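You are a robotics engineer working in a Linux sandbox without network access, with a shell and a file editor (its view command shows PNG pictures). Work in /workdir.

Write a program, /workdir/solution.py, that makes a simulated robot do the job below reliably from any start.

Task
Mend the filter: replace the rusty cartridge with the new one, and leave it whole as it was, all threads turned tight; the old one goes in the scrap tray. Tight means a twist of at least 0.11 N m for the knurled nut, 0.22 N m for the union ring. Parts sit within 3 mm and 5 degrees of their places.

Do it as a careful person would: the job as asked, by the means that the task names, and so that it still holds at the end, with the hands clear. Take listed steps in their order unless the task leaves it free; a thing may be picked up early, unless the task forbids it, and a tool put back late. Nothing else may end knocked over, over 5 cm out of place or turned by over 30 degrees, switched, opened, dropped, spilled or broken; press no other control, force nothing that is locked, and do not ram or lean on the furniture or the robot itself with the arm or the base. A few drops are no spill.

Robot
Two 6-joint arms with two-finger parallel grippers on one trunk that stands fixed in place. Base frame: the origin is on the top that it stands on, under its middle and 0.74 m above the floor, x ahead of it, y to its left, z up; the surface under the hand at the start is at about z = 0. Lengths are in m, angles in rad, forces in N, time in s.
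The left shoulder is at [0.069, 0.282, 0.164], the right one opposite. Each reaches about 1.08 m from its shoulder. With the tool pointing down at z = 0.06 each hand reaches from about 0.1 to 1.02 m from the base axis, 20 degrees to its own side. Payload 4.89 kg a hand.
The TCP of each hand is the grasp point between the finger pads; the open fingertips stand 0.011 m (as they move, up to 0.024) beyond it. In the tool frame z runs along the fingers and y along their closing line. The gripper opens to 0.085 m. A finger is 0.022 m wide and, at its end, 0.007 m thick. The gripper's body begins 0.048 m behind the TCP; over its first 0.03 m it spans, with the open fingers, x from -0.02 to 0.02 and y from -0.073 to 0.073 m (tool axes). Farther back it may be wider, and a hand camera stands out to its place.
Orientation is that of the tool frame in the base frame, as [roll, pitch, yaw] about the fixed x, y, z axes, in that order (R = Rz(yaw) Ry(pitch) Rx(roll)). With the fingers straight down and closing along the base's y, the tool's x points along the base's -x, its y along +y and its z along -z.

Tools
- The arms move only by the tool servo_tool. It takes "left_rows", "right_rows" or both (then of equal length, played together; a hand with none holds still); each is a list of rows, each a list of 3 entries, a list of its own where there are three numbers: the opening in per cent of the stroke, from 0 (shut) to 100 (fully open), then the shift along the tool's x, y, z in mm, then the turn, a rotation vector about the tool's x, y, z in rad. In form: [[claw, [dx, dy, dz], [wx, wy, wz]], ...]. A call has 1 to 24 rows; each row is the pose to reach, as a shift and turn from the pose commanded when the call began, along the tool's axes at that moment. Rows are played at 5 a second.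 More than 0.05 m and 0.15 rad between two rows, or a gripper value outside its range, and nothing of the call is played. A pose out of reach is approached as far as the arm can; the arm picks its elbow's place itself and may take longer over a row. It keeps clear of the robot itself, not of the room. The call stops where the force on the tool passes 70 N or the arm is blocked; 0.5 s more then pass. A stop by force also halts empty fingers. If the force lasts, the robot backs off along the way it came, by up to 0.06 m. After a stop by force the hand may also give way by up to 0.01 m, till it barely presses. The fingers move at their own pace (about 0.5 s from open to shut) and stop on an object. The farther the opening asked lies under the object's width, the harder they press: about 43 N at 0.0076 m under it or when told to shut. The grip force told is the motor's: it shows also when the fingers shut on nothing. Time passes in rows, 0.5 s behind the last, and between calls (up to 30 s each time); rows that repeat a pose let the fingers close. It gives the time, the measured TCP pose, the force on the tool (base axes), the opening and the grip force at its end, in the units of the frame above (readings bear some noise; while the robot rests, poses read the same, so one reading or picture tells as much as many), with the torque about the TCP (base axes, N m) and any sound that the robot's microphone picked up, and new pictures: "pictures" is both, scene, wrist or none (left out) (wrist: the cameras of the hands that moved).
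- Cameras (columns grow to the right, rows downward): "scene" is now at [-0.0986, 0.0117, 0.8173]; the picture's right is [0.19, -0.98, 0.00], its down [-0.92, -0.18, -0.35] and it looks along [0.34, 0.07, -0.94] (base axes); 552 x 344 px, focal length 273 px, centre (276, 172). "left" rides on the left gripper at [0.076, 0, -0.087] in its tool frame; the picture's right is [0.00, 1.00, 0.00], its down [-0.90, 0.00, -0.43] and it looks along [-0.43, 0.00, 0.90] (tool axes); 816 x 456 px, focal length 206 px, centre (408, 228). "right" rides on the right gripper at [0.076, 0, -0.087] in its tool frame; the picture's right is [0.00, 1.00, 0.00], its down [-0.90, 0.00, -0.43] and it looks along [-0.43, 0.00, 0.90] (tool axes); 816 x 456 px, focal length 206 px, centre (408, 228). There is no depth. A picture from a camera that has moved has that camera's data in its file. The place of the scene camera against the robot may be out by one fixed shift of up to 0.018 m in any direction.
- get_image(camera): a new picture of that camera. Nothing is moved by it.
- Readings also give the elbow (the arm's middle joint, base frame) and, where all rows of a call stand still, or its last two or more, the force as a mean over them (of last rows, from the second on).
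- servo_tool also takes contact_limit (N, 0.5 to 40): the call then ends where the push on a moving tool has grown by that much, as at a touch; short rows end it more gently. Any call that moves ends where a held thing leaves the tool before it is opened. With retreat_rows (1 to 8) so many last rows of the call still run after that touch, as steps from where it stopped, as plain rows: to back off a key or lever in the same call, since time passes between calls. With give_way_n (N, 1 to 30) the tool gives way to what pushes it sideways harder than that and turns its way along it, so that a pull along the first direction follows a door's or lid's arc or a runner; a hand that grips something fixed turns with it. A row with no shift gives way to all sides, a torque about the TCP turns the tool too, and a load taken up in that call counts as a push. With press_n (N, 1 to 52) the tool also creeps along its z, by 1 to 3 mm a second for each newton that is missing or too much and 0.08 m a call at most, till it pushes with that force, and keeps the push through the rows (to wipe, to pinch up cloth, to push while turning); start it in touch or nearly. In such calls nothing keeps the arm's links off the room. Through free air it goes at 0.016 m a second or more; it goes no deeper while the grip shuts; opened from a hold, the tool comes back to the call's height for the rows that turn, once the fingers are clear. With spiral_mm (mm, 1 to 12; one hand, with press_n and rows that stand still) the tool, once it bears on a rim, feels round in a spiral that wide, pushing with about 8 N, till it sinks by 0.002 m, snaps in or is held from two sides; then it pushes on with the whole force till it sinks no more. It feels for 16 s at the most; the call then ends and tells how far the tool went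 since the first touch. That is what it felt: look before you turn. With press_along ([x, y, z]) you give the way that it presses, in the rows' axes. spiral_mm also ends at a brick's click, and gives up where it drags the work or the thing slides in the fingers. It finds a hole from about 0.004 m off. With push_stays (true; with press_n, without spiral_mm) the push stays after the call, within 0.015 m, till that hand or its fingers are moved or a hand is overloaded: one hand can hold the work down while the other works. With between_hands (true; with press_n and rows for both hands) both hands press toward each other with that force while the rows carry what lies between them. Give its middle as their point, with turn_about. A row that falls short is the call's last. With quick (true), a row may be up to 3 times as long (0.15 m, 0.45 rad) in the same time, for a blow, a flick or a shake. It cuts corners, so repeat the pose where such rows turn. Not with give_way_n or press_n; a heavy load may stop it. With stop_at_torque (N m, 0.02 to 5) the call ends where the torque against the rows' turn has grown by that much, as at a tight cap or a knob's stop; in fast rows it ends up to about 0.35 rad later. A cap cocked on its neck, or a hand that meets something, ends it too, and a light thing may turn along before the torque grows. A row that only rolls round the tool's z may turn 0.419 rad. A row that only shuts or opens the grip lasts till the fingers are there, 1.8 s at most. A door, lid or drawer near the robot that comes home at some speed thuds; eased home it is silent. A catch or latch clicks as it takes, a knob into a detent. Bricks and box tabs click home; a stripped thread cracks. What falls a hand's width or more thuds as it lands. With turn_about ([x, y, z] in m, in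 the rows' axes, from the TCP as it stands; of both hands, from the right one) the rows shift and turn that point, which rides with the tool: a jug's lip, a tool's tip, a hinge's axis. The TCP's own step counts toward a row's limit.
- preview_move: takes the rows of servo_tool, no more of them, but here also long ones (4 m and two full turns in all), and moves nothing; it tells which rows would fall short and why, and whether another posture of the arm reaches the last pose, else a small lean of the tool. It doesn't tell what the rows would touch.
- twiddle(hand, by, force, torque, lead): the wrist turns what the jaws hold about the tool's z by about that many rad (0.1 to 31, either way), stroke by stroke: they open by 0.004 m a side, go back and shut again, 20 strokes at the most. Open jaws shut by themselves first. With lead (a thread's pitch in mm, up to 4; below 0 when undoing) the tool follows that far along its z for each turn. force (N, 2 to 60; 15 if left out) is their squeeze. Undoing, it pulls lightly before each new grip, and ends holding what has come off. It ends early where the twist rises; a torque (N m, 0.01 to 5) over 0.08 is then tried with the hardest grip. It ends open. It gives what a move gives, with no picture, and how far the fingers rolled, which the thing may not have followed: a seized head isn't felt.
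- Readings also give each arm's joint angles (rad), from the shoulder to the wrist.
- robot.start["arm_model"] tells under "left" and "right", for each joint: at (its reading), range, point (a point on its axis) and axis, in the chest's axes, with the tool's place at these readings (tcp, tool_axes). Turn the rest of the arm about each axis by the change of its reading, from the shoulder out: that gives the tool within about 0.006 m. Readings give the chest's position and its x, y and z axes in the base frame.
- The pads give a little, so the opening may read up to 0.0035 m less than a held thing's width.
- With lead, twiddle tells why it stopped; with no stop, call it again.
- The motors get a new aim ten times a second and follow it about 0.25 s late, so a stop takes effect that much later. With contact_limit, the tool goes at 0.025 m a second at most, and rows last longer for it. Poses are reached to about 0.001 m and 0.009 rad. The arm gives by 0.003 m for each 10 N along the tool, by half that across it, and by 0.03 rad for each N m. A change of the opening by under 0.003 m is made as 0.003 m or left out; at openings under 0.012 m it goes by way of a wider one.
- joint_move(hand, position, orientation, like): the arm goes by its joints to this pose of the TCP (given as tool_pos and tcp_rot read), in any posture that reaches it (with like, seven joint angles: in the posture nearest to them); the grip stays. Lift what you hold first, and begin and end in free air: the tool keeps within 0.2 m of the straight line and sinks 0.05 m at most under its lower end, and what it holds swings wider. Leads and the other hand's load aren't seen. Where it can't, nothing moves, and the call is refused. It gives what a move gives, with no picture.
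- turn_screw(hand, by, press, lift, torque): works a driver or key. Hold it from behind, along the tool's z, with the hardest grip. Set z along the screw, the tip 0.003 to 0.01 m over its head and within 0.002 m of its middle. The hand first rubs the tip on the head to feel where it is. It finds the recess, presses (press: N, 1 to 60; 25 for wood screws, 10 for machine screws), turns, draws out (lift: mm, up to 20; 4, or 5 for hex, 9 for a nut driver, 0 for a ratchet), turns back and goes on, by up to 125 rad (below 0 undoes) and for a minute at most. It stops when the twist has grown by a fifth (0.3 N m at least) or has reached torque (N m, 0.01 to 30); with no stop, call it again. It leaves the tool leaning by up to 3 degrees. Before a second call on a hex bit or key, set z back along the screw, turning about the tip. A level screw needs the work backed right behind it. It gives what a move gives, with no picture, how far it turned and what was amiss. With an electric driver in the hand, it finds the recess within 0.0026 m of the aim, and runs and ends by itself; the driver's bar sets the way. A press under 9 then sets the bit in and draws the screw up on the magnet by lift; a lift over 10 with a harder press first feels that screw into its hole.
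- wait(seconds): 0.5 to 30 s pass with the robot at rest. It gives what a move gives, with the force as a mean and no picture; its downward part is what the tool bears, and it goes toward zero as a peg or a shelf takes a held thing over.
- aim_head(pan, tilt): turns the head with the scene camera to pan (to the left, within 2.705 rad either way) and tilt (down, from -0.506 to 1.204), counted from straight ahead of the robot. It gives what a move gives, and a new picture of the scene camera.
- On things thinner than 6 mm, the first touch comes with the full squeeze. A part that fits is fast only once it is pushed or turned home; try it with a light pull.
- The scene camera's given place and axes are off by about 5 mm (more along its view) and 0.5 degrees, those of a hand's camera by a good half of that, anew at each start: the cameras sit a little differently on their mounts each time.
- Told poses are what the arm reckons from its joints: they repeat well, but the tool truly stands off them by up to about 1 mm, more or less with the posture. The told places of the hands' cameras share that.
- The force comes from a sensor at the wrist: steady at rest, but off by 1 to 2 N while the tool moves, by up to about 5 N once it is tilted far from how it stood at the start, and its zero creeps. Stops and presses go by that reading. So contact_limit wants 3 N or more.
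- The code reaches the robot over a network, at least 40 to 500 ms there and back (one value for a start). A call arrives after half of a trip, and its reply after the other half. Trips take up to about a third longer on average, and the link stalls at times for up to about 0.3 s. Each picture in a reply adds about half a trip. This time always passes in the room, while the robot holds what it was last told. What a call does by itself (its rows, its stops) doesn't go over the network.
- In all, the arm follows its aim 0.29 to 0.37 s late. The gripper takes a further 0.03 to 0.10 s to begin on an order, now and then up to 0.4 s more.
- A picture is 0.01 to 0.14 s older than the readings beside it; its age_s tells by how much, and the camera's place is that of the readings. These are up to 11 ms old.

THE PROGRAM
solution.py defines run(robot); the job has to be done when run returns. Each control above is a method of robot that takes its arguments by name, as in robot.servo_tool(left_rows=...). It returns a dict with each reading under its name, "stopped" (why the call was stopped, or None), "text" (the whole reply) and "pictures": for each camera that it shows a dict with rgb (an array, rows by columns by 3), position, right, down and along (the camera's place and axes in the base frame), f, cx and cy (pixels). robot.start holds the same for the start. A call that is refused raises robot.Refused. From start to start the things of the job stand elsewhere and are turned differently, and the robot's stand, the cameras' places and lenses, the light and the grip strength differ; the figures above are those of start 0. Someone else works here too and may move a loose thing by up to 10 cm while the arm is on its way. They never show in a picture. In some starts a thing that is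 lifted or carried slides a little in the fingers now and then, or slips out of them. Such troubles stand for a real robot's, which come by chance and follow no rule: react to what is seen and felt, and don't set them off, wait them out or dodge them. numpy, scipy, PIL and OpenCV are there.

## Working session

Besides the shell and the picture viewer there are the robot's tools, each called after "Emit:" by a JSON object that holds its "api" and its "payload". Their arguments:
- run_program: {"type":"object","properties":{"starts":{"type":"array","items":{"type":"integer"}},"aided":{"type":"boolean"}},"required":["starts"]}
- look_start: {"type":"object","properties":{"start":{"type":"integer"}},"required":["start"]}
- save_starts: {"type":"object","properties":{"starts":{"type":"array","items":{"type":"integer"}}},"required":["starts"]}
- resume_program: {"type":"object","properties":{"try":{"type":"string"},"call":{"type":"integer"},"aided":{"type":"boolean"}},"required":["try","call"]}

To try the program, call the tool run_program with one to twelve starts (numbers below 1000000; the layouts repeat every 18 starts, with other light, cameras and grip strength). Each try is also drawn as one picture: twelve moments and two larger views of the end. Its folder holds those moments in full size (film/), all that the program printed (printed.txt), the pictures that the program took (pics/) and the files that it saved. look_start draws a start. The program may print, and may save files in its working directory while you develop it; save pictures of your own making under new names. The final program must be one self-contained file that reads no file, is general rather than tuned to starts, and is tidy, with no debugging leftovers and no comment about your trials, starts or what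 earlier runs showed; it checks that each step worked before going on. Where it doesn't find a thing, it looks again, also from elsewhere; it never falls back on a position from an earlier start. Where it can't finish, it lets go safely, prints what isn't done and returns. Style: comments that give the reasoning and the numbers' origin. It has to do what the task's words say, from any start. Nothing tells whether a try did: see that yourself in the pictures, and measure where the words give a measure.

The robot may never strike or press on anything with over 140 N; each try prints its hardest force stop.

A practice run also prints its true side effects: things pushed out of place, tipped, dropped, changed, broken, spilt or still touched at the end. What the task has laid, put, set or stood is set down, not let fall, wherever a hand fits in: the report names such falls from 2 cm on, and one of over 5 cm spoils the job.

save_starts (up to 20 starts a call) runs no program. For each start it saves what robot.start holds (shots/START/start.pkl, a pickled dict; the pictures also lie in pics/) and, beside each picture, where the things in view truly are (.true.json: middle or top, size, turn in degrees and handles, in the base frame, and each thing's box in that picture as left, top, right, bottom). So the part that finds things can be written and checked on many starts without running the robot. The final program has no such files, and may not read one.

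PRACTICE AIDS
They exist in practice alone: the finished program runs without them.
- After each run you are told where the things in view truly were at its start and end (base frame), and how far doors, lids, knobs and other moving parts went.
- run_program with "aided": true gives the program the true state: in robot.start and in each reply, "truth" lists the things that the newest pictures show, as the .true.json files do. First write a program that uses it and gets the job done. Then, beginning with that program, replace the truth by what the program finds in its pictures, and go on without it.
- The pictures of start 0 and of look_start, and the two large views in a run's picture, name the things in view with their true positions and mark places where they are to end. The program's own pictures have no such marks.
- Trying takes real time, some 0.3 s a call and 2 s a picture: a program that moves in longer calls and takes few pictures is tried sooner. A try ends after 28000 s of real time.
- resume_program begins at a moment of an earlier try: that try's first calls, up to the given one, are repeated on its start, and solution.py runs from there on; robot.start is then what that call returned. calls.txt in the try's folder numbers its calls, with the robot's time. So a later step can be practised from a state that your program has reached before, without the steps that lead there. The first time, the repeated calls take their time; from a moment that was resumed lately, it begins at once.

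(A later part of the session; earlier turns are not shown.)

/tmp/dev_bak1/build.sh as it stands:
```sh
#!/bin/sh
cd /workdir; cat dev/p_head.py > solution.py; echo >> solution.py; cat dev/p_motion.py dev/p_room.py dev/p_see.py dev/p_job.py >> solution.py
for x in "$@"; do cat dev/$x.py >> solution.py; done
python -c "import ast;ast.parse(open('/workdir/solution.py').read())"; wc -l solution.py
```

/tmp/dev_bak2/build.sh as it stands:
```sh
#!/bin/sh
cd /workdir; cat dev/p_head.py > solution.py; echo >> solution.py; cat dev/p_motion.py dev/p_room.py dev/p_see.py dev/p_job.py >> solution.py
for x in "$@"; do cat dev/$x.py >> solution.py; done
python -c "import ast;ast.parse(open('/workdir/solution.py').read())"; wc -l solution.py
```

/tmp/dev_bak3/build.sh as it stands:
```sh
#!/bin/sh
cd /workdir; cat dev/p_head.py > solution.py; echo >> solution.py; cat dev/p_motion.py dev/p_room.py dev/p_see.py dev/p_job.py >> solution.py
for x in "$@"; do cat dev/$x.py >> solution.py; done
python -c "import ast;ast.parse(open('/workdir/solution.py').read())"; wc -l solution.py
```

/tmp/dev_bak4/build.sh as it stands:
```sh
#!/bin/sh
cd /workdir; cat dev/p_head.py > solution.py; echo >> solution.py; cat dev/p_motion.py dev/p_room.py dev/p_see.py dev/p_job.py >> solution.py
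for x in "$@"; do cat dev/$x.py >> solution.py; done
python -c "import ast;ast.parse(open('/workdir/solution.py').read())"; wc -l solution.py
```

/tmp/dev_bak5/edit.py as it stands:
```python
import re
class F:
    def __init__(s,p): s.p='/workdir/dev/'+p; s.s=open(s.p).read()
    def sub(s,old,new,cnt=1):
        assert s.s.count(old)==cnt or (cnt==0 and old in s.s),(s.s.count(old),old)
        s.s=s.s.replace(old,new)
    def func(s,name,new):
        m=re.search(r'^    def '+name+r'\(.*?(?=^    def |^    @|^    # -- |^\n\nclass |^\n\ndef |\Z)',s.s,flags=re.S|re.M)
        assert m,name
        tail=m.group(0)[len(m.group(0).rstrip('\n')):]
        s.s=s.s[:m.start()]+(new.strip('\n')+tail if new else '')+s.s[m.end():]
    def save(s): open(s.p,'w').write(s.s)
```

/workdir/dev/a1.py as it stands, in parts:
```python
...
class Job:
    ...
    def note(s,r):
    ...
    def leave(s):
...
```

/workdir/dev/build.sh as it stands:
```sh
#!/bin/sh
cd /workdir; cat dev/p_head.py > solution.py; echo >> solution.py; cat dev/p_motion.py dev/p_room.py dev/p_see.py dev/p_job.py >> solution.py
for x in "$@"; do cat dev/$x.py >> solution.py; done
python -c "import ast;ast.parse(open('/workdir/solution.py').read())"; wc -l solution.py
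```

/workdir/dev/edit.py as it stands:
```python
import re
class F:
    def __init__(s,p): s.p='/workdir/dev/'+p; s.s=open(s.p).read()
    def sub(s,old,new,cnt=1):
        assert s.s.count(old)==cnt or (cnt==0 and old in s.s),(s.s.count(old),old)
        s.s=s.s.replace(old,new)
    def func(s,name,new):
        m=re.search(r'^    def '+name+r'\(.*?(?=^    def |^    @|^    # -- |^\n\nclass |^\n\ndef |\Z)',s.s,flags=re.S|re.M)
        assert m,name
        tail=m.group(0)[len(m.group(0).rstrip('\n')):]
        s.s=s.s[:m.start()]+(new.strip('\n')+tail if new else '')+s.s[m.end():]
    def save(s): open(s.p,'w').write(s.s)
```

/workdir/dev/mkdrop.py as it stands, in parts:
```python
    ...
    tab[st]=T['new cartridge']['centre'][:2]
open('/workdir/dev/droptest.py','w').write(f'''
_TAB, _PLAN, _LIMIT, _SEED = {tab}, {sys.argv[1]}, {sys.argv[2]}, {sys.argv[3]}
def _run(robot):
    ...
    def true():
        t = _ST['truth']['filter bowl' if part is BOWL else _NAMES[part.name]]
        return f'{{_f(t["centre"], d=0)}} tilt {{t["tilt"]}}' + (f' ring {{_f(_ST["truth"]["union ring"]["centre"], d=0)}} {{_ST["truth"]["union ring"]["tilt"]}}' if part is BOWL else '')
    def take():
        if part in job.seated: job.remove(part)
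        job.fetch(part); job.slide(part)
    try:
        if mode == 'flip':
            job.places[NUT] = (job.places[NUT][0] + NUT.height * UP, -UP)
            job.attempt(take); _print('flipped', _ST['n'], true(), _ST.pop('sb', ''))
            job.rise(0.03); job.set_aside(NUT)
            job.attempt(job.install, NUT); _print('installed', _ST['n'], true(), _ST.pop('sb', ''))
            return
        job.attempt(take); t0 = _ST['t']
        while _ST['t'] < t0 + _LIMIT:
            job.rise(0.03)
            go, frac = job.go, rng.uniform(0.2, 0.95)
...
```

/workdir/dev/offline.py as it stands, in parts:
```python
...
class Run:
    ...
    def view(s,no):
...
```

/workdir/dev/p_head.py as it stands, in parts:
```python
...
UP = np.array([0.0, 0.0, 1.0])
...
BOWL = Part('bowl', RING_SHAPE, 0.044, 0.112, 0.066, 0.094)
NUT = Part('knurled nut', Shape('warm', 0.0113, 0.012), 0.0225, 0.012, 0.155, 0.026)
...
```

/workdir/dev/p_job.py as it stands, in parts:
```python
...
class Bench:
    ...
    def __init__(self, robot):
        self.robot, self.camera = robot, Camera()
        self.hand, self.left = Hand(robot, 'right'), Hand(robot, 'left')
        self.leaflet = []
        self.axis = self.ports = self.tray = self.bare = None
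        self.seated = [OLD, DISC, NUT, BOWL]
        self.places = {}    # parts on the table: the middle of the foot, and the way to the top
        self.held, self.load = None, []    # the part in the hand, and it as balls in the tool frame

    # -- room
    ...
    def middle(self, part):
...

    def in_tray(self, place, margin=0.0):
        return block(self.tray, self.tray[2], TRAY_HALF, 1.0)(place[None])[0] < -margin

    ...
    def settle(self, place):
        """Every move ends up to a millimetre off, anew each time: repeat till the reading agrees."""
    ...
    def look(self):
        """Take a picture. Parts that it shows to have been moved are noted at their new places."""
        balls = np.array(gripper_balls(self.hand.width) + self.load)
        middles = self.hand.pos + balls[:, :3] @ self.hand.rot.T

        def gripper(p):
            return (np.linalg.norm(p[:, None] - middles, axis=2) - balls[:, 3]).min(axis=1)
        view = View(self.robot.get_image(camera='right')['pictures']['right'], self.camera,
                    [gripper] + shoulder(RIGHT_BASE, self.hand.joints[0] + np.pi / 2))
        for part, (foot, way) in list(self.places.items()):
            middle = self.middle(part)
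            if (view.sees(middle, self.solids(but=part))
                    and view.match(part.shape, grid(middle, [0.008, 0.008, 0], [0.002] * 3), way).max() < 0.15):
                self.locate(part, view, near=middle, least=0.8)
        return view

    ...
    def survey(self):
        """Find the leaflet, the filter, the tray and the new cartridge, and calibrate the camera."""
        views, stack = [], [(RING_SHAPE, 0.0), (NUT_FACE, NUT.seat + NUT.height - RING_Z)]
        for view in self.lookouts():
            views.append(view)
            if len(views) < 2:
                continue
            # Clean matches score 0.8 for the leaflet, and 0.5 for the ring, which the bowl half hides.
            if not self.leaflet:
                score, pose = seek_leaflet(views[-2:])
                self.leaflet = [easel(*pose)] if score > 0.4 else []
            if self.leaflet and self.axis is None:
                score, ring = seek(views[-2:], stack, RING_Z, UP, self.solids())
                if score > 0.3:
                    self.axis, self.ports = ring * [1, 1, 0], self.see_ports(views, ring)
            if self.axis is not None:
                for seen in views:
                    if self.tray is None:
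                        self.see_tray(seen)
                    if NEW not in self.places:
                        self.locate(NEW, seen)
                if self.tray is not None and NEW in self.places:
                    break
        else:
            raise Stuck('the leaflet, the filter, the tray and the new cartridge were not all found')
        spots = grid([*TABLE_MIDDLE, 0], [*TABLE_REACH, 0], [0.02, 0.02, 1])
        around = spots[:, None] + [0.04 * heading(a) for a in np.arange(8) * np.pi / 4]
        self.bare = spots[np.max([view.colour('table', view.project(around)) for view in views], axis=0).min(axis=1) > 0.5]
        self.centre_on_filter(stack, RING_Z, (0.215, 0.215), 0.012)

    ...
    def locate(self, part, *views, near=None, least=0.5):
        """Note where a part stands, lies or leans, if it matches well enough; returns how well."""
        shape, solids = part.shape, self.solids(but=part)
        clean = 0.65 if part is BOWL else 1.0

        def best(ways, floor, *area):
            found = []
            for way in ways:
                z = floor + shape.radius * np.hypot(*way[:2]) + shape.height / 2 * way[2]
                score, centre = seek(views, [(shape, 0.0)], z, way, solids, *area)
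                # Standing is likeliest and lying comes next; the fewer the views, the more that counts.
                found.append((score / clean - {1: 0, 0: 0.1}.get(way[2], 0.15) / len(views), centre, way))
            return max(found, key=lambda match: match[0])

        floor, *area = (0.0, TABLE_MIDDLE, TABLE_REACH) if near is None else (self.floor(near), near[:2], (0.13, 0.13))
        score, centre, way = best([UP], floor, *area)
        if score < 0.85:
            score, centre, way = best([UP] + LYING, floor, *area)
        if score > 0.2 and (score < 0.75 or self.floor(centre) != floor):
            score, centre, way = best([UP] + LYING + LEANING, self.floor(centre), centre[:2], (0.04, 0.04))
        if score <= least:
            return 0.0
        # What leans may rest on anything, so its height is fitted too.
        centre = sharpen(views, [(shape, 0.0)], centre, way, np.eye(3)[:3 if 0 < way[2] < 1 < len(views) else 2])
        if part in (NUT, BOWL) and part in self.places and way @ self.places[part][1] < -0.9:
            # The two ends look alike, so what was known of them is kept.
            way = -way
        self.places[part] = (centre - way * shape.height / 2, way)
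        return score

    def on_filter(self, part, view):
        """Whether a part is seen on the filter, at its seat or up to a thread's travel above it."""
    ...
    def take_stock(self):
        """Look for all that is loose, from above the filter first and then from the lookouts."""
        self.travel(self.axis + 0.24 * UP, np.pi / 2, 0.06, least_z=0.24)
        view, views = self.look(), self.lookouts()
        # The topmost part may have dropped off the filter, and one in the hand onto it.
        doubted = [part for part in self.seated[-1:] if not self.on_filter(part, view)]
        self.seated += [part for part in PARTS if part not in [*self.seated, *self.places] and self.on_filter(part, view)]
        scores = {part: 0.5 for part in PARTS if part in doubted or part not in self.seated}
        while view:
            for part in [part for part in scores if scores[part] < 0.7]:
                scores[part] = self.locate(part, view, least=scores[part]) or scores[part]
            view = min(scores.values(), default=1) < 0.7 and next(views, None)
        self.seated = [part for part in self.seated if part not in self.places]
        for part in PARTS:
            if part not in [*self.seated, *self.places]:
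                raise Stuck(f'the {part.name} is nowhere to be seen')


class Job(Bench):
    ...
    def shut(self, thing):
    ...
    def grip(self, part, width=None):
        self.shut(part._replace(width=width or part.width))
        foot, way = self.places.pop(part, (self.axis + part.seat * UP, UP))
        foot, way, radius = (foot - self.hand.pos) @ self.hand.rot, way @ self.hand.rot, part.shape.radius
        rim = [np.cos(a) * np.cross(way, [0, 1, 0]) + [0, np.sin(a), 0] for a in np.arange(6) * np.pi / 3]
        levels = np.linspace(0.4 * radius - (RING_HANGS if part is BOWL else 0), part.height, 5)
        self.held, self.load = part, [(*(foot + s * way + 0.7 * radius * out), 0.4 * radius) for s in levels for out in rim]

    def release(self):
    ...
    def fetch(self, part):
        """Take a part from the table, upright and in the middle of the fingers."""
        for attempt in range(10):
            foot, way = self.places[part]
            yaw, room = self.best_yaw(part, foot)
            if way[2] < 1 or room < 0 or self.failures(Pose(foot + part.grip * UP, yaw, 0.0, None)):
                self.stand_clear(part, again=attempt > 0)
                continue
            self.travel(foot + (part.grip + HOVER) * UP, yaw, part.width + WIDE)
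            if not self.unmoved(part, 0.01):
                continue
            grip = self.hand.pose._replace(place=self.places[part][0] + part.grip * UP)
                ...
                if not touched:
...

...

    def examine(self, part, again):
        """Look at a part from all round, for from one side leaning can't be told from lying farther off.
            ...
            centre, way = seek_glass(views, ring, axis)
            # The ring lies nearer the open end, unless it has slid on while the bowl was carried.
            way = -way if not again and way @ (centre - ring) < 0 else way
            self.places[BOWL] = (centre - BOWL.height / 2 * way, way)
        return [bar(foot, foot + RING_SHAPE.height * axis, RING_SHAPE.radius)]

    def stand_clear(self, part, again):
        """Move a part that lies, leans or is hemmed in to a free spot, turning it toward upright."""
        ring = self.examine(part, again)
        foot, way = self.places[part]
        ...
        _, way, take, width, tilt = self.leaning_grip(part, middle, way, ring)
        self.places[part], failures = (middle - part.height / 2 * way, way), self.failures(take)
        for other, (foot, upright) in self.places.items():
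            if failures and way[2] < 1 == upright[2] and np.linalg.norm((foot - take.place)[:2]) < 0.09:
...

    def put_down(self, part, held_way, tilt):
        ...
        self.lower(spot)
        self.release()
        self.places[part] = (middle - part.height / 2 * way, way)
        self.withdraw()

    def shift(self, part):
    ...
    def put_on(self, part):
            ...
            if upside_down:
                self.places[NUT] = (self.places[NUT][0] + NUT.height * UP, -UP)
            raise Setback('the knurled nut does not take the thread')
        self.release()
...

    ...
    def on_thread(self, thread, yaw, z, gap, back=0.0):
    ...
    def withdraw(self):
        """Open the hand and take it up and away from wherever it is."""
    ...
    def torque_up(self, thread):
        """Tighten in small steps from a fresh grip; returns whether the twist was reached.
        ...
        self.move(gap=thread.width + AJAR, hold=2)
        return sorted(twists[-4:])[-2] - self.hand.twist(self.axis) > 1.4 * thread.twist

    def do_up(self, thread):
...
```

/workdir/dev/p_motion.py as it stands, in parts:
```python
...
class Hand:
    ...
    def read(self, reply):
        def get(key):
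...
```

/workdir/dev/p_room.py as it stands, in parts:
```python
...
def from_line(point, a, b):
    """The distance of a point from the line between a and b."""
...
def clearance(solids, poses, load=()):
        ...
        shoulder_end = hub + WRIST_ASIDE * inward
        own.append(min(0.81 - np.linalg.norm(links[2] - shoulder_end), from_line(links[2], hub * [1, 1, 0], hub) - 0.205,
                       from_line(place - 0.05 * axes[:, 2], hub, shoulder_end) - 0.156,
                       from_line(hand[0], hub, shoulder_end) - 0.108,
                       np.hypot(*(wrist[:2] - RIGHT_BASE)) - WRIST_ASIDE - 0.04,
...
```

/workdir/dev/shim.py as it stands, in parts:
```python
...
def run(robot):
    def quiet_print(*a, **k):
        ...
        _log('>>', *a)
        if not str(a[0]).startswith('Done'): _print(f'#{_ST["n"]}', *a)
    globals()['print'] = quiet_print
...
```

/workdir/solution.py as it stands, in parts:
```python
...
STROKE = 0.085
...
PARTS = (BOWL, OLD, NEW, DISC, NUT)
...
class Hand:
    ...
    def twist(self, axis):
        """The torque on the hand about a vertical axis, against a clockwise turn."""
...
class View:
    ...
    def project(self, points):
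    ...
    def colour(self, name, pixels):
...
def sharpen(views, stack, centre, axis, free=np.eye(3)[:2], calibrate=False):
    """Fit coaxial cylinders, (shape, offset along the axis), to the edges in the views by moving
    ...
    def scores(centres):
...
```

```bash
cd /workdir/dev && cat > /tmp/e4.py <<'EOF'
import sys
sys.path.insert(0,'/workdir/dev')
from edit import F
f=F('p_job.py')
f.sub('''        self.held, self.load = None, []    # the part in the hand, and it as balls in the tool frame
''','''        self.ways = {}      # for a part that is not upright, the way to its top as far as that is known
        self.held, self.load = None, []    # the part in the hand, and it as balls in the tool frame
''')
f.sub('''        if part in (NUT, BOWL) and part in self.places and way @ self.places[part][1] < -0.9:
''','''        if way @ self.ways.get(part, way) < -0.8:
''')
f.sub('''        self.shut(part._replace(width=width or part.width))
''','''        self.shut(part._replace(width=width or part.width))
        self.ways.pop(part, None)
''')
f.sub("for attempt in range(10):\n            foot, way = self.places[part]","for _ in range(10):\n            foot, way = self.places[part]")
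f.sub("self.stand_clear(part, again=attempt > 0)","self.stand_clear(part)")
f.sub("def examine(self, part, again):","def examine(self, part):")
f.sub("def stand_clear(self, part, again):","def stand_clear(self, part):")
f.sub("ring = self.examine(part, again)","ring = self.examine(part)")
f.sub('''            # The ring lies nearer the open end, unless it has slid on while the bowl was carried.
            way = -way if not again and way @ (centre - ring) < 0 else way
            self.places[BOWL] = (centre - BOWL.height / 2 * way, way)
''','''            # After a fall the ring lies nearer the open end; it may slide on when the bowl is carried.
            if abs(way @ self.ways.get(BOWL, np.zeros(3))) < 0.8 and way @ (centre - ring) < 0:
                way = -way
            self.leave(BOWL, centre, way)
''')
f.sub('''        self.release()
        self.places[part] = (middle - part.height / 2 * way, way)
        self.withdraw()
''','''        self.release()
        self.leave(part, middle, way)
        self.withdraw()
''')
f.sub('''        self.places[part], failures = (middle - part.height / 2 * way, way), self.failures(take)
''','''        self.leave(part, middle, way)
        failures = self.failures(take)
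''')
f.sub('''                self.places[NUT] = (self.places[NUT][0] + NUT.height * UP, -UP)
''','''                self.leave(NUT, self.middle(NUT), -UP)
''')
f.sub('''    def in_tray(self, place, margin=0.0):
''','''    def note(self, part, middle, way):
        """Note a part's place along with which end of it is which."""
        self.places[part], self.ways[part] = (middle - part.height / 2 * way, way), way

    def in_tray(self, place, margin=0.0):
''')
f.save()
EOF
python /tmp/e4.py && sed -i 's/self\.leave(/self.note(/' p_job.py && sed -i "s/job.places\[NUT\] = (job.places\[NUT\]\[0\] + NUT.height \* UP, -UP)/job.note(NUT, job.middle(NUT), -UP)/" mkdrop.py && grep -n "self.ways\|self.note(" p_job.py
```

```text
13:        self.ways = {}      # for a part that is not upright, the way to its top as far as that is known
42:        self.places[part], self.ways[part] = (middle - part.height / 2 * way, way), way
251:        if way @ self.ways.get(part, way) < -0.8:
301:        self.ways.pop(part, None)
388:            if abs(way @ self.ways.get(BOWL, np.zeros(3))) < 0.8 and way @ (centre - ring) < 0:
390:            self.note(BOWL, centre, way)
399:        self.note(part, middle, way)
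428:        self.note(part, middle, way)
563:                self.note(NUT, self.middle(NUT), -UP)
```

```bash
cd /workdir && sed -i "s/# for a part that is not upright, the way to its top as far as that is known/# the way to a part's top, where more is known than a picture tells/" dev/p_job.py && dev/build.sh shim
```

```text
1521 solution.py
```

Emit:
{"api": "run_program", "payload": {"starts": [68,69,71,72,73,74,75,79,80,81,83,88], "aided": true}}

```text
start 68: the program ran to its end; ended at 751 s after 345 calls; force stops 0; side effects: none; picture: runs/031_start68/film.png
truly, at the start (base frame, m): new cartridge middle [0.283, -0.035, 0.038], turned -104.0 degrees; end disc middle [0.19, 0.15, 0.15], turned -90.0 degrees; filter bowl middle [0.19, 0.15, 0.122], turned -90.0 degrees; knurled nut middle [0.19, 0.15, 0.161], turned -90.0 degrees; union ring middle [0.19, 0.15, 0.065], turned -90.0 degrees; rusty cartridge middle [0.19, 0.15, 0.109], turned -90.0 degrees; scrap tray top [0.21, -0.18, 0.004], turned -90.0 degrees; leaflet middle [0.457, 0.263, 0.133], turned -102.0 degrees; scrap tray middle [0.21, -0.18, 0.013], turned -90.0 degrees
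truly, at the end (base frame, m): new cartridge middle [0.19, 0.15, 0.108], turned -105.0 degrees; end disc middle [0.19, 0.15, 0.15], turned -90.0 degrees; filter bowl middle [0.19, 0.15, 0.122], turned -90.0 degrees; knurled nut middle [0.19, 0.15, 0.161], turned 31.0 degrees; union ring middle [0.19, 0.15, 0.065], turned -65.0 degrees; rusty cartridge middle [0.209, -0.178, 0.042], turned -91.0 degrees; scrap tray top [0.21, -0.18, 0.004], turned -90.0 degrees; scrap tray middle [0.21, -0.18, 0.013], turned -90.0 degrees
end #345 t=751

start 69: the program ran to its end; ended at 662 s after 340 calls; force stops 0; side effects: none; picture: runs/031_start69/film.png
truly, at the start (base frame, m): new cartridge middle [0.077, 0.138, 0.038], turned -15.0 degrees; end disc middle [0.19, 0.15, 0.15], turned -90.0 degrees; filter bowl middle [0.19, 0.15, 0.122], turned -90.0 degrees; knurled nut middle [0.19, 0.15, 0.161], turned -90.0 degrees; union ring middle [0.19, 0.15, 0.065], turned -90.0 degrees; rusty cartridge middle [0.19, 0.15, 0.109], turned -90.0 degrees; scrap tray top [0.246, 0.006, 0.004], turned 5.0 degrees; leaflet middle [0.489, 0.049, 0.133], turned -83.0 degrees
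truly, at the end (base frame, m): new cartridge middle [0.19, 0.15, 0.108], turned -16.0 degrees; end disc middle [0.19, 0.151, 0.15], turned -90.0 degrees; filter bowl middle [0.19, 0.15, 0.122], turned -89.0 degrees; knurled nut middle [0.19, 0.15, 0.161], turned 48.0 degrees; union ring middle [0.19, 0.15, 0.065], turned -60.0 degrees; rusty cartridge middle [0.245, -0.022, 0.042], turned -85.0 degrees; scrap tray top [0.246, 0.006, 0.004], turned 5.0 degrees; scrap tray middle [0.246, 0.006, 0.013], turned 5.0 degrees; leaflet middle [0.489, 0.049, 0.133], turned -83.0 degrees
end #340 t=662

start 71: the program ran to its end; ended at 781 s after 386 calls; force stops 0; side effects: none; picture: runs/031_start71/film.png
truly, at the start (base frame, m): new cartridge middle [0.282, 0.066, 0.038], turned -97.0 degrees; end disc middle [0.19, 0.1, 0.15], turned -90.0 degrees; filter bowl middle [0.19, 0.1, 0.122], turned -90.0 degrees; knurled nut middle [0.19, 0.1, 0.161], turned -90.0 degrees; union ring middle [0.19, 0.1, 0.065], turned -90.0 degrees; rusty cartridge middle [0.19, 0.1, 0.109], turned -90.0 degrees; scrap tray top [0.25, -0.086, 0.004], turned -122.0 degrees; leaflet middle [0.494, 0.059, 0.133], turned -86.0 degrees; scrap tray middle [0.25, -0.086, 0.013], turned -122.0 degrees
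truly, at the end (base frame, m): new cartridge middle [0.19, 0.1, 0.108], turned -98.0 degrees; end disc middle [0.19, 0.1, 0.15], turned -91.0 degrees; filter bowl middle [0.19, 0.1, 0.122], turned -90.0 degrees; knurled nut middle [0.19, 0.1, 0.161], turned 42.0 degrees; union ring middle [0.19, 0.1, 0.065], turned -88.0 degrees; rusty cartridge middle [0.25, -0.088, 0.042], turned -90.0 degrees; scrap tray top [0.25, -0.086, 0.004], turned -122.0 degrees; scrap tray middle [0.25, -0.086, 0.013], turned -122.0 degrees; leaflet middle [0.494, 0.059, 0.133], turned -86.0 degrees
end #386 t=781

start 72: the program ran to its end; ended at 673 s after 341 calls; force stops 0; side effects: none; picture: runs/031_start72/film.png
truly, at the start (base frame, m): new cartridge middle [0.227, -0.025, 0.038], turned -11.0 degrees; end disc middle [0.19, 0.15, 0.15], turned -90.0 degrees; filter bowl middle [0.19, 0.15, 0.122], turned -90.0 degrees; knurled nut middle [0.19, 0.15, 0.161], turned -90.0 degrees; union ring middle [0.19, 0.15, 0.065], turned -90.0 degrees; rusty cartridge middle [0.19, 0.15, 0.109], turned -90.0 degrees; scrap tray top [0.21, -0.18, 0.004], turned -90.0 degrees; leaflet middle [0.436, 0.163, 0.133], turned -87.0 degrees
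truly, at the end (base frame, m): new cartridge middle [0.19, 0.149, 0.108], turned -18.0 degrees; end disc middle [0.19, 0.15, 0.15], turned -90.0 degrees; filter bowl middle [0.19, 0.15, 0.122], turned -89.0 degrees; knurled nut middle [0.19, 0.15, 0.161], turned -157.0 degrees; union ring middle [0.19, 0.15, 0.065], turned -61.0 degrees; rusty cartridge middle [0.21, -0.178, 0.042], turned -91.0 degrees; scrap tray top [0.21, -0.18, 0.004], turned -90.0 degrees; scrap tray middle [0.21, -0.18, 0.013], turned -90.0 degrees; leaflet middle [0.436, 0.163, 0.133], turned -87.0 degrees
end #341 t=673

start 73: the program ran to its end; ended at 707 s after 338 calls; force stops 0; side effects: none; picture: runs/031_start73/film.png
truly, at the start (base frame, m): new cartridge middle [0.139, -0.001, 0.038], turned -95.0 degrees; end disc middle [0.19, 0.15, 0.15], turned -90.0 degrees; filter bowl middle [0.19, 0.15, 0.122], turned -90.0 degrees; knurled nut middle [0.19, 0.15, 0.161], turned -90.0 degrees; union ring middle [0.19, 0.15, 0.065], turned -90.0 degrees; rusty cartridge middle [0.19, 0.15, 0.109], turned -90.0 degrees; scrap tray top [0.259, 0.018, 0.004], turned 23.0 degrees; leaflet middle [0.497, 0.169, 0.133], turned -88.0 degrees; scrap tray middle [0.259, 0.018, 0.013], turned 23.0 degrees
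truly, at the end (base frame, m): new cartridge middle [0.191, 0.15, 0.108], turned -169.0 degrees; end disc middle [0.19, 0.15, 0.15], turned -89.0 degrees; filter bowl middle [0.19, 0.15, 0.122], turned -89.0 degrees; knurled nut middle [0.19, 0.15, 0.161], turned 20.0 degrees; union ring middle [0.19, 0.15, 0.065], turned -46.0 degrees; rusty cartridge middle [0.299, 0.012, 0.042], turned -87.0 degrees; scrap tray top [0.259, 0.018, 0.004], turned 23.0 degrees; scrap tray middle [0.259, 0.018, 0.013], turned 23.0 degrees; leaflet middle [0.497, 0.169, 0.133], turned -88.0 degrees
end #338 t=707

start 74: the program ran to its end; ended at 685 s after 360 calls; force stops 0; side effects: none; picture: runs/031_start74/film.png
truly, at the start (base frame, m): new cartridge middle [0.285, 0.224, 0.038], turned -146.0 degrees; end disc middle [0.19, 0.15, 0.15], turned -90.0 degrees; filter bowl middle [0.19, 0.15, 0.122], turned -90.0 degrees; knurled nut middle [0.19, 0.15, 0.161], turned -90.0 degrees; union ring middle [0.19, 0.15, 0.065], turned -90.0 degrees; rusty cartridge middle [0.19, 0.15, 0.109], turned -90.0 degrees; scrap tray top [0.166, -0.11, 0.004], turned -48.0 degrees; leaflet middle [0.494, 0.088, 0.133], turned -87.0 degrees; scrap tray middle [0.166, -0.11, 0.013], turned -48.0 degrees
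truly, at the end (base frame, m): new cartridge middle [0.19, 0.15, 0.108], turned -133.0 degrees; end disc middle [0.19, 0.15, 0.15], turned -90.0 degrees; filter bowl middle [0.19, 0.15, 0.122], turned -89.0 degrees; knurled nut middle [0.19, 0.15, 0.161], turned 25.0 degrees; union ring middle [0.19, 0.15, 0.065], turned -51.0 degrees; rusty cartridge middle [0.169, -0.112, 0.042], turned -86.0 degrees; scrap tray top [0.166, -0.11, 0.004], turned -48.0 degrees; scrap tray middle [0.166, -0.11, 0.013], turned -48.0 degrees; leaflet middle [0.494, 0.088, 0.133], turned -87.0 degrees
#157 Setback: the new cartridge has slipped from the fingers.
end #360 t=685

start 75: the program ran to its end; ended at 666 s after 342 calls; force stops 0; side effects: none; picture: runs/031_start75/film.png
truly, at the start (base frame, m): new cartridge middle [0.277, -0.047, 0.038], turned -71.0 degrees; end disc middle [0.19, 0.15, 0.15], turned -90.0 degrees; filter bowl middle [0.19, 0.15, 0.122], turned -90.0 degrees; knurled nut middle [0.19, 0.15, 0.161], turned -90.0 degrees; union ring middle [0.19, 0.15, 0.065], turned -90.0 degrees; rusty cartridge middle [0.19, 0.15, 0.109], turned -90.0 degrees; scrap tray top [0.21, -0.18, 0.004], turned -90.0 degrees; leaflet middle [0.409, 0.265, 0.133], turned -109.0 degrees
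truly, at the end (base frame, m): new cartridge middle [0.191, 0.15, 0.108], turned -72.0 degrees; end disc middle [0.191, 0.15, 0.15], turned -90.0 degrees; filter bowl middle [0.19, 0.15, 0.122], turned -90.0 degrees; knurled nut middle [0.19, 0.15, 0.161], turned -18.0 degrees; union ring middle [0.19, 0.15, 0.065], turned -51.0 degrees; rusty cartridge middle [0.21, -0.175, 0.042], turned -86.0 degrees; scrap tray top [0.21, -0.18, 0.004], turned -90.0 degrees; scrap tray middle [0.21, -0.18, 0.013], turned -90.0 degrees
end #342 t=666

start 79: the program ran to its end; ended at 730 s after 364 calls; force stops 0; side effects: none; picture: runs/031_start79/film.png
truly, at the start (base frame, m): new cartridge middle [0.121, 0.226, 0.038], turned -33.0 degrees; end disc middle [0.09, 0.15, 0.15], turned -90.0 degrees; filter bowl middle [0.09, 0.15, 0.122], turned -90.0 degrees; knurled nut middle [0.09, 0.15, 0.161], turned -90.0 degrees; union ring middle [0.09, 0.15, 0.065], turned -90.0 degrees; rusty cartridge middle [0.09, 0.15, 0.109], turned -90.0 degrees; scrap tray top [0.153, -0.035, 0.004], turned -167.0 degrees; leaflet middle [0.397, 0.116, 0.133], turned -90.0 degrees; scrap tray middle [0.153, -0.035, 0.013], turned -167.0 degrees
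truly, at the end (base frame, m): new cartridge middle [0.09, 0.149, 0.108], turned 34.0 degrees; end disc middle [0.09, 0.15, 0.15], turned -91.0 degrees; filter bowl middle [0.09, 0.15, 0.122], turned -90.0 degrees; knurled nut middle [0.09, 0.15, 0.161], turned 23.0 degrees; union ring middle [0.09, 0.15, 0.065], turned -59.0 degrees; rusty cartridge middle [0.158, -0.035, 0.042], turned -86.0 degrees; scrap tray top [0.153, -0.035, 0.004], turned -167.0 degrees; scrap tray middle [0.153, -0.035, 0.013], turned -167.0 degrees; leaflet middle [0.397, 0.116, 0.133], turned -90.0 degrees
end #364 t=730

start 80: the program ran to its end; ended at 728 s after 338 calls; force stops 0; side effects: none; picture: runs/031_start80/film.png
truly, at the start (base frame, m): new cartridge middle [0.292, 0.162, 0.038], turned 134.0 degrees; end disc middle [0.19, 0.15, 0.15], turned -90.0 degrees; filter bowl middle [0.19, 0.15, 0.122], turned -90.0 degrees; knurled nut middle [0.19, 0.15, 0.161], turned -90.0 degrees; union ring middle [0.19, 0.15, 0.065], turned -90.0 degrees; rusty cartridge middle [0.19, 0.15, 0.109], turned -90.0 degrees; scrap tray top [0.21, -0.18, 0.004], turned -90.0 degrees; leaflet middle [0.48, 0.231, 0.133], turned -88.0 degrees
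truly, at the end (base frame, m): new cartridge middle [0.189, 0.15, 0.108], turned 131.0 degrees; end disc middle [0.191, 0.15, 0.15], turned -90.0 degrees; filter bowl middle [0.19, 0.15, 0.122], turned -90.0 degrees; knurled nut middle [0.19, 0.15, 0.161], turned -103.0 degrees; union ring middle [0.19, 0.15, 0.065], turned -62.0 degrees; rusty cartridge middle [0.21, -0.184, 0.042], turned -81.0 degrees; scrap tray top [0.21, -0.18, 0.004], turned -90.0 degrees; scrap tray middle [0.21, -0.18, 0.013], turned -90.0 degrees
end #338 t=728

start 81: the program ran to its end; ended at 738 s after 388 calls; force stops 0; side effects: none; picture: runs/031_start81/film.png
truly, at the start (base frame, m): new cartridge middle [0.256, 0.18, 0.038], turned 127.0 degrees; end disc middle [0.19, 0.15, 0.15], turned -90.0 degrees; filter bowl middle [0.19, 0.15, 0.122], turned -90.0 degrees; knurled nut middle [0.19, 0.15, 0.161], turned -90.0 degrees; union ring middle [0.19, 0.15, 0.065], turned -90.0 degrees; rusty cartridge middle [0.19, 0.15, 0.109], turned -90.0 degrees; scrap tray top [0.21, -0.18, 0.004], turned -90.0 degrees; leaflet middle [0.488, 0.229, 0.133], turned -98.0 degrees
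truly, at the end (base frame, m): new cartridge middle [0.189, 0.15, 0.108], turned 74.0 degrees; end disc middle [0.19, 0.15, 0.15], turned -177.0 degrees; filter bowl middle [0.19, 0.15, 0.122], turned -89.0 degrees; knurled nut middle [0.19, 0.15, 0.161], turned 20.0 degrees; union ring middle [0.19, 0.15, 0.065], turned -96.0 degrees; rusty cartridge middle [0.21, -0.183, 0.042], turned -74.0 degrees; scrap tray top [0.21, -0.18, 0.004], turned -90.0 degrees; scrap tray middle [0.21, -0.18, 0.013], turned -90.0 degrees
end #388 t=738

start 83: the program ran to its end; ended at 698 s after 342 calls; force stops 0; side effects: none; picture: runs/031_start83/film.png
truly, at the start (base frame, m): new cartridge middle [0.067, -0.095, 0.038], turned -63.0 degrees; end disc middle [0.19, 0.05, 0.15], turned -90.0 degrees; filter bowl middle [0.19, 0.05, 0.122], turned -90.0 degrees; knurled nut middle [0.19, 0.05, 0.161], turned -90.0 degrees; union ring middle [0.19, 0.05, 0.065], turned -90.0 degrees; rusty cartridge middle [0.19, 0.05, 0.109], turned -90.0 degrees; scrap tray top [0.21, -0.28, 0.004], turned -90.0 degrees; leaflet middle [0.441, -0.028, 0.133], turned -74.0 degrees
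truly, at the end (base frame, m): new cartridge middle [0.19, 0.05, 0.108], turned -57.0 degrees; end disc middle [0.189, 0.05, 0.15], turned -105.0 degrees; filter bowl middle [0.19, 0.05, 0.122], turned -91.0 degrees; knurled nut middle [0.19, 0.05, 0.161], turned 16.0 degrees; union ring middle [0.19, 0.05, 0.065], turned -69.0 degrees; rusty cartridge middle [0.234, -0.275, 0.042], turned -96.0 degrees; scrap tray top [0.21, -0.28, 0.004], turned -90.0 degrees; leaflet middle [0.441, -0.028, 0.133], turned -74.0 degrees; scrap tray middle [0.21, -0.28, 0.013], turned -90.0 degrees
end #342 t=698

start 88: the program ran to its end; ended at 838 s after 385 calls; force stops 0; side effects: none; picture: runs/031_start88/film.png
truly, at the start (base frame, m): new cartridge middle [0.078, 0.067, 0.038], turned 69.0 degrees; end disc middle [0.14, 0.15, 0.15], turned -90.0 degrees; filter bowl middle [0.14, 0.15, 0.122], turned -90.0 degrees; knurled nut middle [0.14, 0.15, 0.161], turned -90.0 degrees; union ring middle [0.14, 0.15, 0.065], turned -90.0 degrees; rusty cartridge middle [0.14, 0.15, 0.109], turned -90.0 degrees; scrap tray top [0.13, -0.077, 0.004], turned 83.0 degrees; leaflet middle [0.395, 0.267, 0.133], turned -69.0 degrees
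truly, at the end (base frame, m): new cartridge middle [0.141, 0.15, 0.108], turned 44.0 degrees; end disc middle [0.141, 0.15, 0.15], turned -90.0 degrees; filter bowl middle [0.14, 0.15, 0.122], turned -91.0 degrees; knurled nut middle [0.14, 0.15, 0.161], turned 20.0 degrees; union ring middle [0.14, 0.15, 0.065], turned -85.0 degrees; rusty cartridge middle [0.132, -0.071, 0.042], turned -91.0 degrees; scrap tray top [0.13, -0.077, 0.004], turned 83.0 degrees; scrap tray middle [0.13, -0.077, 0.013], turned 83.0 degrees
end #385 t=838
```

```bash
cd /workdir && cat > dev/audit.py <<'EOF'
import sys,re,glob
for d in sorted(sum((glob.glob(f'/workdir/runs/{r}_start*') for r in sys.argv[1:]),[])):
    L=open(d+'/log.txt').read().split('\n'); out=[]; cur=None; und=None
    fmax=0
    for l in L:
        s=l.strip()
        m=re.search(r'F\[([-\d. ]+)\]',s)
        if m: fmax=max(fmax,sum(float(x)**2 for x in m.group(1).split())**.5)
        if s.startswith('torque_up('): cur=[s[10:13],[]]
        elif cur and s.startswith('undone'): cur[1].append(float(s.split()[3])); und=float(s.split()[1])
        elif cur and s.startswith('torque_up ->'): cur.append(s.split()[-1][0])
        elif cur and s.startswith('zero after'):
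            z=float(s.split()[-1]); out.append(f'{cur[0]} {cur[2]} u{und:+.2f} '+'/'.join(f'{t-z:.2f}' for t in cur[1][-3:])); cur=None
    print(d.split('/')[-1][4:], f'F{fmax:.0f}', ' | '.join(out))
EOF
python dev/audit.py 027 031 | cut -c1-200 | head -30
```

```text
start57 F13 knu T u-0.07 0.17/0.21/0.22 | uni T u+0.01 0.52/0.63
start58 F13 knu T u-0.04 0.17/0.24/0.26 | uni T u+0.02 0.63/0.82
start59 F15 knu T u-0.08 0.14/0.18/0.24 | uni T u-0.08 0.50/0.49
start60 F17 knu T u-0.08 0.20/0.21/0.21 | uni T u+0.02 0.56/0.66
start61 F14 knu T u-0.05 0.17/0.19/0.23 | uni T u-0.04 0.48/0.56
start62 F13 knu T u-0.10 0.16/0.18/0.23 | uni T u+0.01 0.53/0.63
start63 F15 knu T u-0.03 0.15/0.18/0.19 | uni T u-0.08 0.51/0.63
start64 F15 knu T u-0.07 0.18/0.21/0.26 | uni T u-0.05 0.47/0.52/0.68
start65 F16 knu T u-0.69 0.16/0.19/0.24 | uni T u-0.02 0.59/0.59
start66 F10 knu T u-0.06 0.18/0.20/0.23 | uni T u-0.07 0.54/0.59
start67 F11 knu T u-0.05 0.15/0.20/0.20 | uni T u-0.06 0.50/0.57/0.68
start70 F12 knu T u-0.05 0.17/0.22/0.26 | uni T u-0.05 0.41/0.48/0.59
start68 F11 knu T u-0.04 0.15/0.26/0.30 | uni T u-0.04 0.50/0.55
start69 F12 knu T u-0.00 0.16/0.19/0.22 | uni T u-0.10 0.54/0.56
start71 F15 knu T u-0.07 0.18/0.19/0.24 | uni T u-0.01 0.54/0.54
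start72 F12 knu T u-0.52 0.16/0.20/0.25 | uni T u+0.02 0.46/0.64
start73 F11 knu T u-0.08 0.18/0.24/0.25 | uni T u+0.01 0.45/0.53
start74 F13 knu T u-0.05 0.19/0.20/0.25 | uni T u-0.01 0.56/0.20/0.86
start75 F12 knu T u-0.20 0.12/0.17/0.24 | uni T u-0.01 0.56/0.55
start79 F11 knu T u-0.06 0.18/0.19/0.23 | uni T u-0.09 0.51/0.68
start80 F11 knu T u-0.31 0.18/0.25/0.25 | uni T u-0.00 0.55/0.72
start81 F11 knu T u-0.05 0.16/0.23/0.26 | uni T u-0.07 0.27/0.37/0.45
start83 F13 knu T u-0.07 0.16/0.23/0.24 | uni T u-0.04 0.41/0.60
start88 F13 knu T u-0.05 0.12/0.20/0.21 | uni T u+0.00 0.40/0.50
```

```bash
cd /workdir && dev/build.sh && awk 'length>120{print FILENAME": "FNR": "length}' solution.py | head; python - <<'EOF'
import ast,re,collections
src=open('/workdir/solution.py').read(); tree=ast.parse(src)
words=collections.Counter(re.findall(r'[A-Za-z_]\w*',src))
names=set()
for n in ast.walk(tree):
    if isinstance(n,(ast.FunctionDef,ast.ClassDef)): names.add(n.name)
    if isinstance(n,ast.Name) and isinstance(n.ctx,ast.Store): names.add(n.id)
    if isinstance(n,ast.Attribute) and isinstance(n.ctx,ast.Store): names.add(n.attr)
    if isinstance(n,ast.alias): names.add(n.asname or n.name)
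print('used once:',[n for n in names if words[n]<2])
for f in ast.walk(tree):
    if isinstance(f,ast.FunctionDef):
        st={n.id for n in ast.walk(f) if isinstance(n,ast.Name) and isinstance(n.ctx,ast.Store)}|{a.arg for a in f.args.args}
        ld={n.id for n in ast.walk(f) if isinstance(n,ast.Name) and isinstance(n.ctx,ast.Load)}
        if st-ld-{'_','self'}: print(f.name,st-ld-{'_','self'})
EOF
grep -n -i "truth\|open(\|pickle\|trial\|debug\|start [0-9]\|runs/" solution.py | head
```

```text
1392 solution.py
solution.py: 302: 121
solution.py: 760: 123
solution.py: 837: 122
solution.py: 873: 124
solution.py: 902: 121
solution.py: 1095: 121
solution.py: 1146: 123
used once: []
look {'foot'}
```

```bash
cd /workdir/dev && cat > /tmp/e5.py <<'EOF'
import sys
sys.path.insert(0,'/workdir/dev')
from edit import F
f=F('p_room.py')
f.sub('''        own.append(min(0.81 - np.linalg.norm(links[2] - shoulder_end), from_line(links[2], hub * [1, 1, 0], hub) - 0.205,
''','''        own.append(min(0.81 - np.linalg.norm(links[2] - shoulder_end),
                       from_line(links[2], hub * [1, 1, 0], hub) - 0.205,
''')
f.save()
f=F('p_job.py')
f.sub("for part, (foot, way) in list(self.places.items()):","for part, (_, way) in list(self.places.items()):")
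f.sub('''        self.bare = spots[np.max([view.colour('table', view.project(around)) for view in views], axis=0).min(axis=1) > 0.5]
''','''        bare = np.max([view.colour('table', view.project(around)) for view in views], axis=0)
        self.bare = spots[bare.min(axis=1) > 0.5]
''')
f.sub('''        self.seated += [part for part in PARTS if part not in [*self.seated, *self.places] and self.on_filter(part, view)]
''','''        self.seated += [part for part in PARTS
                        if part not in [*self.seated, *self.places] and self.on_filter(part, view)]
''')
f.sub('''        self.held, self.load = part, [(*(foot + s * way + 0.7 * radius * out), 0.4 * radius) for s in levels for out in rim]
''','''        self.held = part
        self.load = [(*(foot + s * way + 0.7 * radius * out), 0.4 * radius) for s in levels for out in rim]
''')
f.save()
EOF
python /tmp/e5.py; cd .. && dev/build.sh && awk 'length>120{print FNR": "$0}' solution.py
```

```text
1396 solution.py
906:                     self.settle(self.places[part][0] + part.grip * UP - self.hand.rot @ self.bias.get(part, np.zeros(3)))
1099:         return self.hand.pos[2] - hangs - sharpen([view], [(part.shape, 0.0)], centres[scores.argmax()], UP, UP[None])[2]
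1150:         return [self.on_thread(thread, yaw, height, STROKE, back) for height, back in ((0.25, 0.02), (0.13, 0.02), (z, 0))]
```

```bash
cd /workdir/dev && cat > /tmp/e6.py <<'EOF'
import sys
sys.path.insert(0,'/workdir/dev')
from edit import F
f=F('p_job.py')
f.sub('''                    self.settle(self.places[part][0] + part.grip * UP - self.hand.rot @ self.bias.get(part, np.zeros(3)))
''','''                    bias = self.hand.rot @ self.bias.get(part, np.zeros(3))
                    self.settle(self.places[part][0] + part.grip * UP - bias)
''')
f.sub('''        return self.hand.pos[2] - hangs - sharpen([view], [(part.shape, 0.0)], centres[scores.argmax()], UP, UP[None])[2]
''','''        centre = sharpen([view], [(part.shape, 0.0)], centres[scores.argmax()], UP, UP[None])
        return self.hand.pos[2] - hangs - centre[2]
''')
f.sub('''        return [self.on_thread(thread, yaw, height, STROKE, back) for height, back in ((0.25, 0.02), (0.13, 0.02), (z, 0))]
''','''        return [self.on_thread(thread, yaw, height, STROKE, back)
                for height, back in ((0.25, 0.02), (0.13, 0.02), (z, 0))]
''')
# The twist that was measured is worth telling: nothing else shows it afterwards.
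f.sub('''        return sorted(twists[-4:])[-2] - self.hand.twist(self.axis) > 1.4 * thread.twist
''','''        twist = sorted(twists[-4:])[-2] - self.hand.twist(self.axis)
        print(f'The {thread.name} stands a twist of {twist:.2f} N m.')
        return twist > 1.4 * thread.twist
''')
f.save()
EOF
python /tmp/e6.py; cd .. && sed -i "s/if not str(a\[0\]).startswith('Done'):/if not str(a[0]).startswith(('Done', 'The k', 'The u')):/" dev/shim.py && dev/build.sh && awk 'length>120{print FNR": "$0}' solution.py; cp solution.py /tmp/final_v1.py
```

```text
1401 solution.py
```

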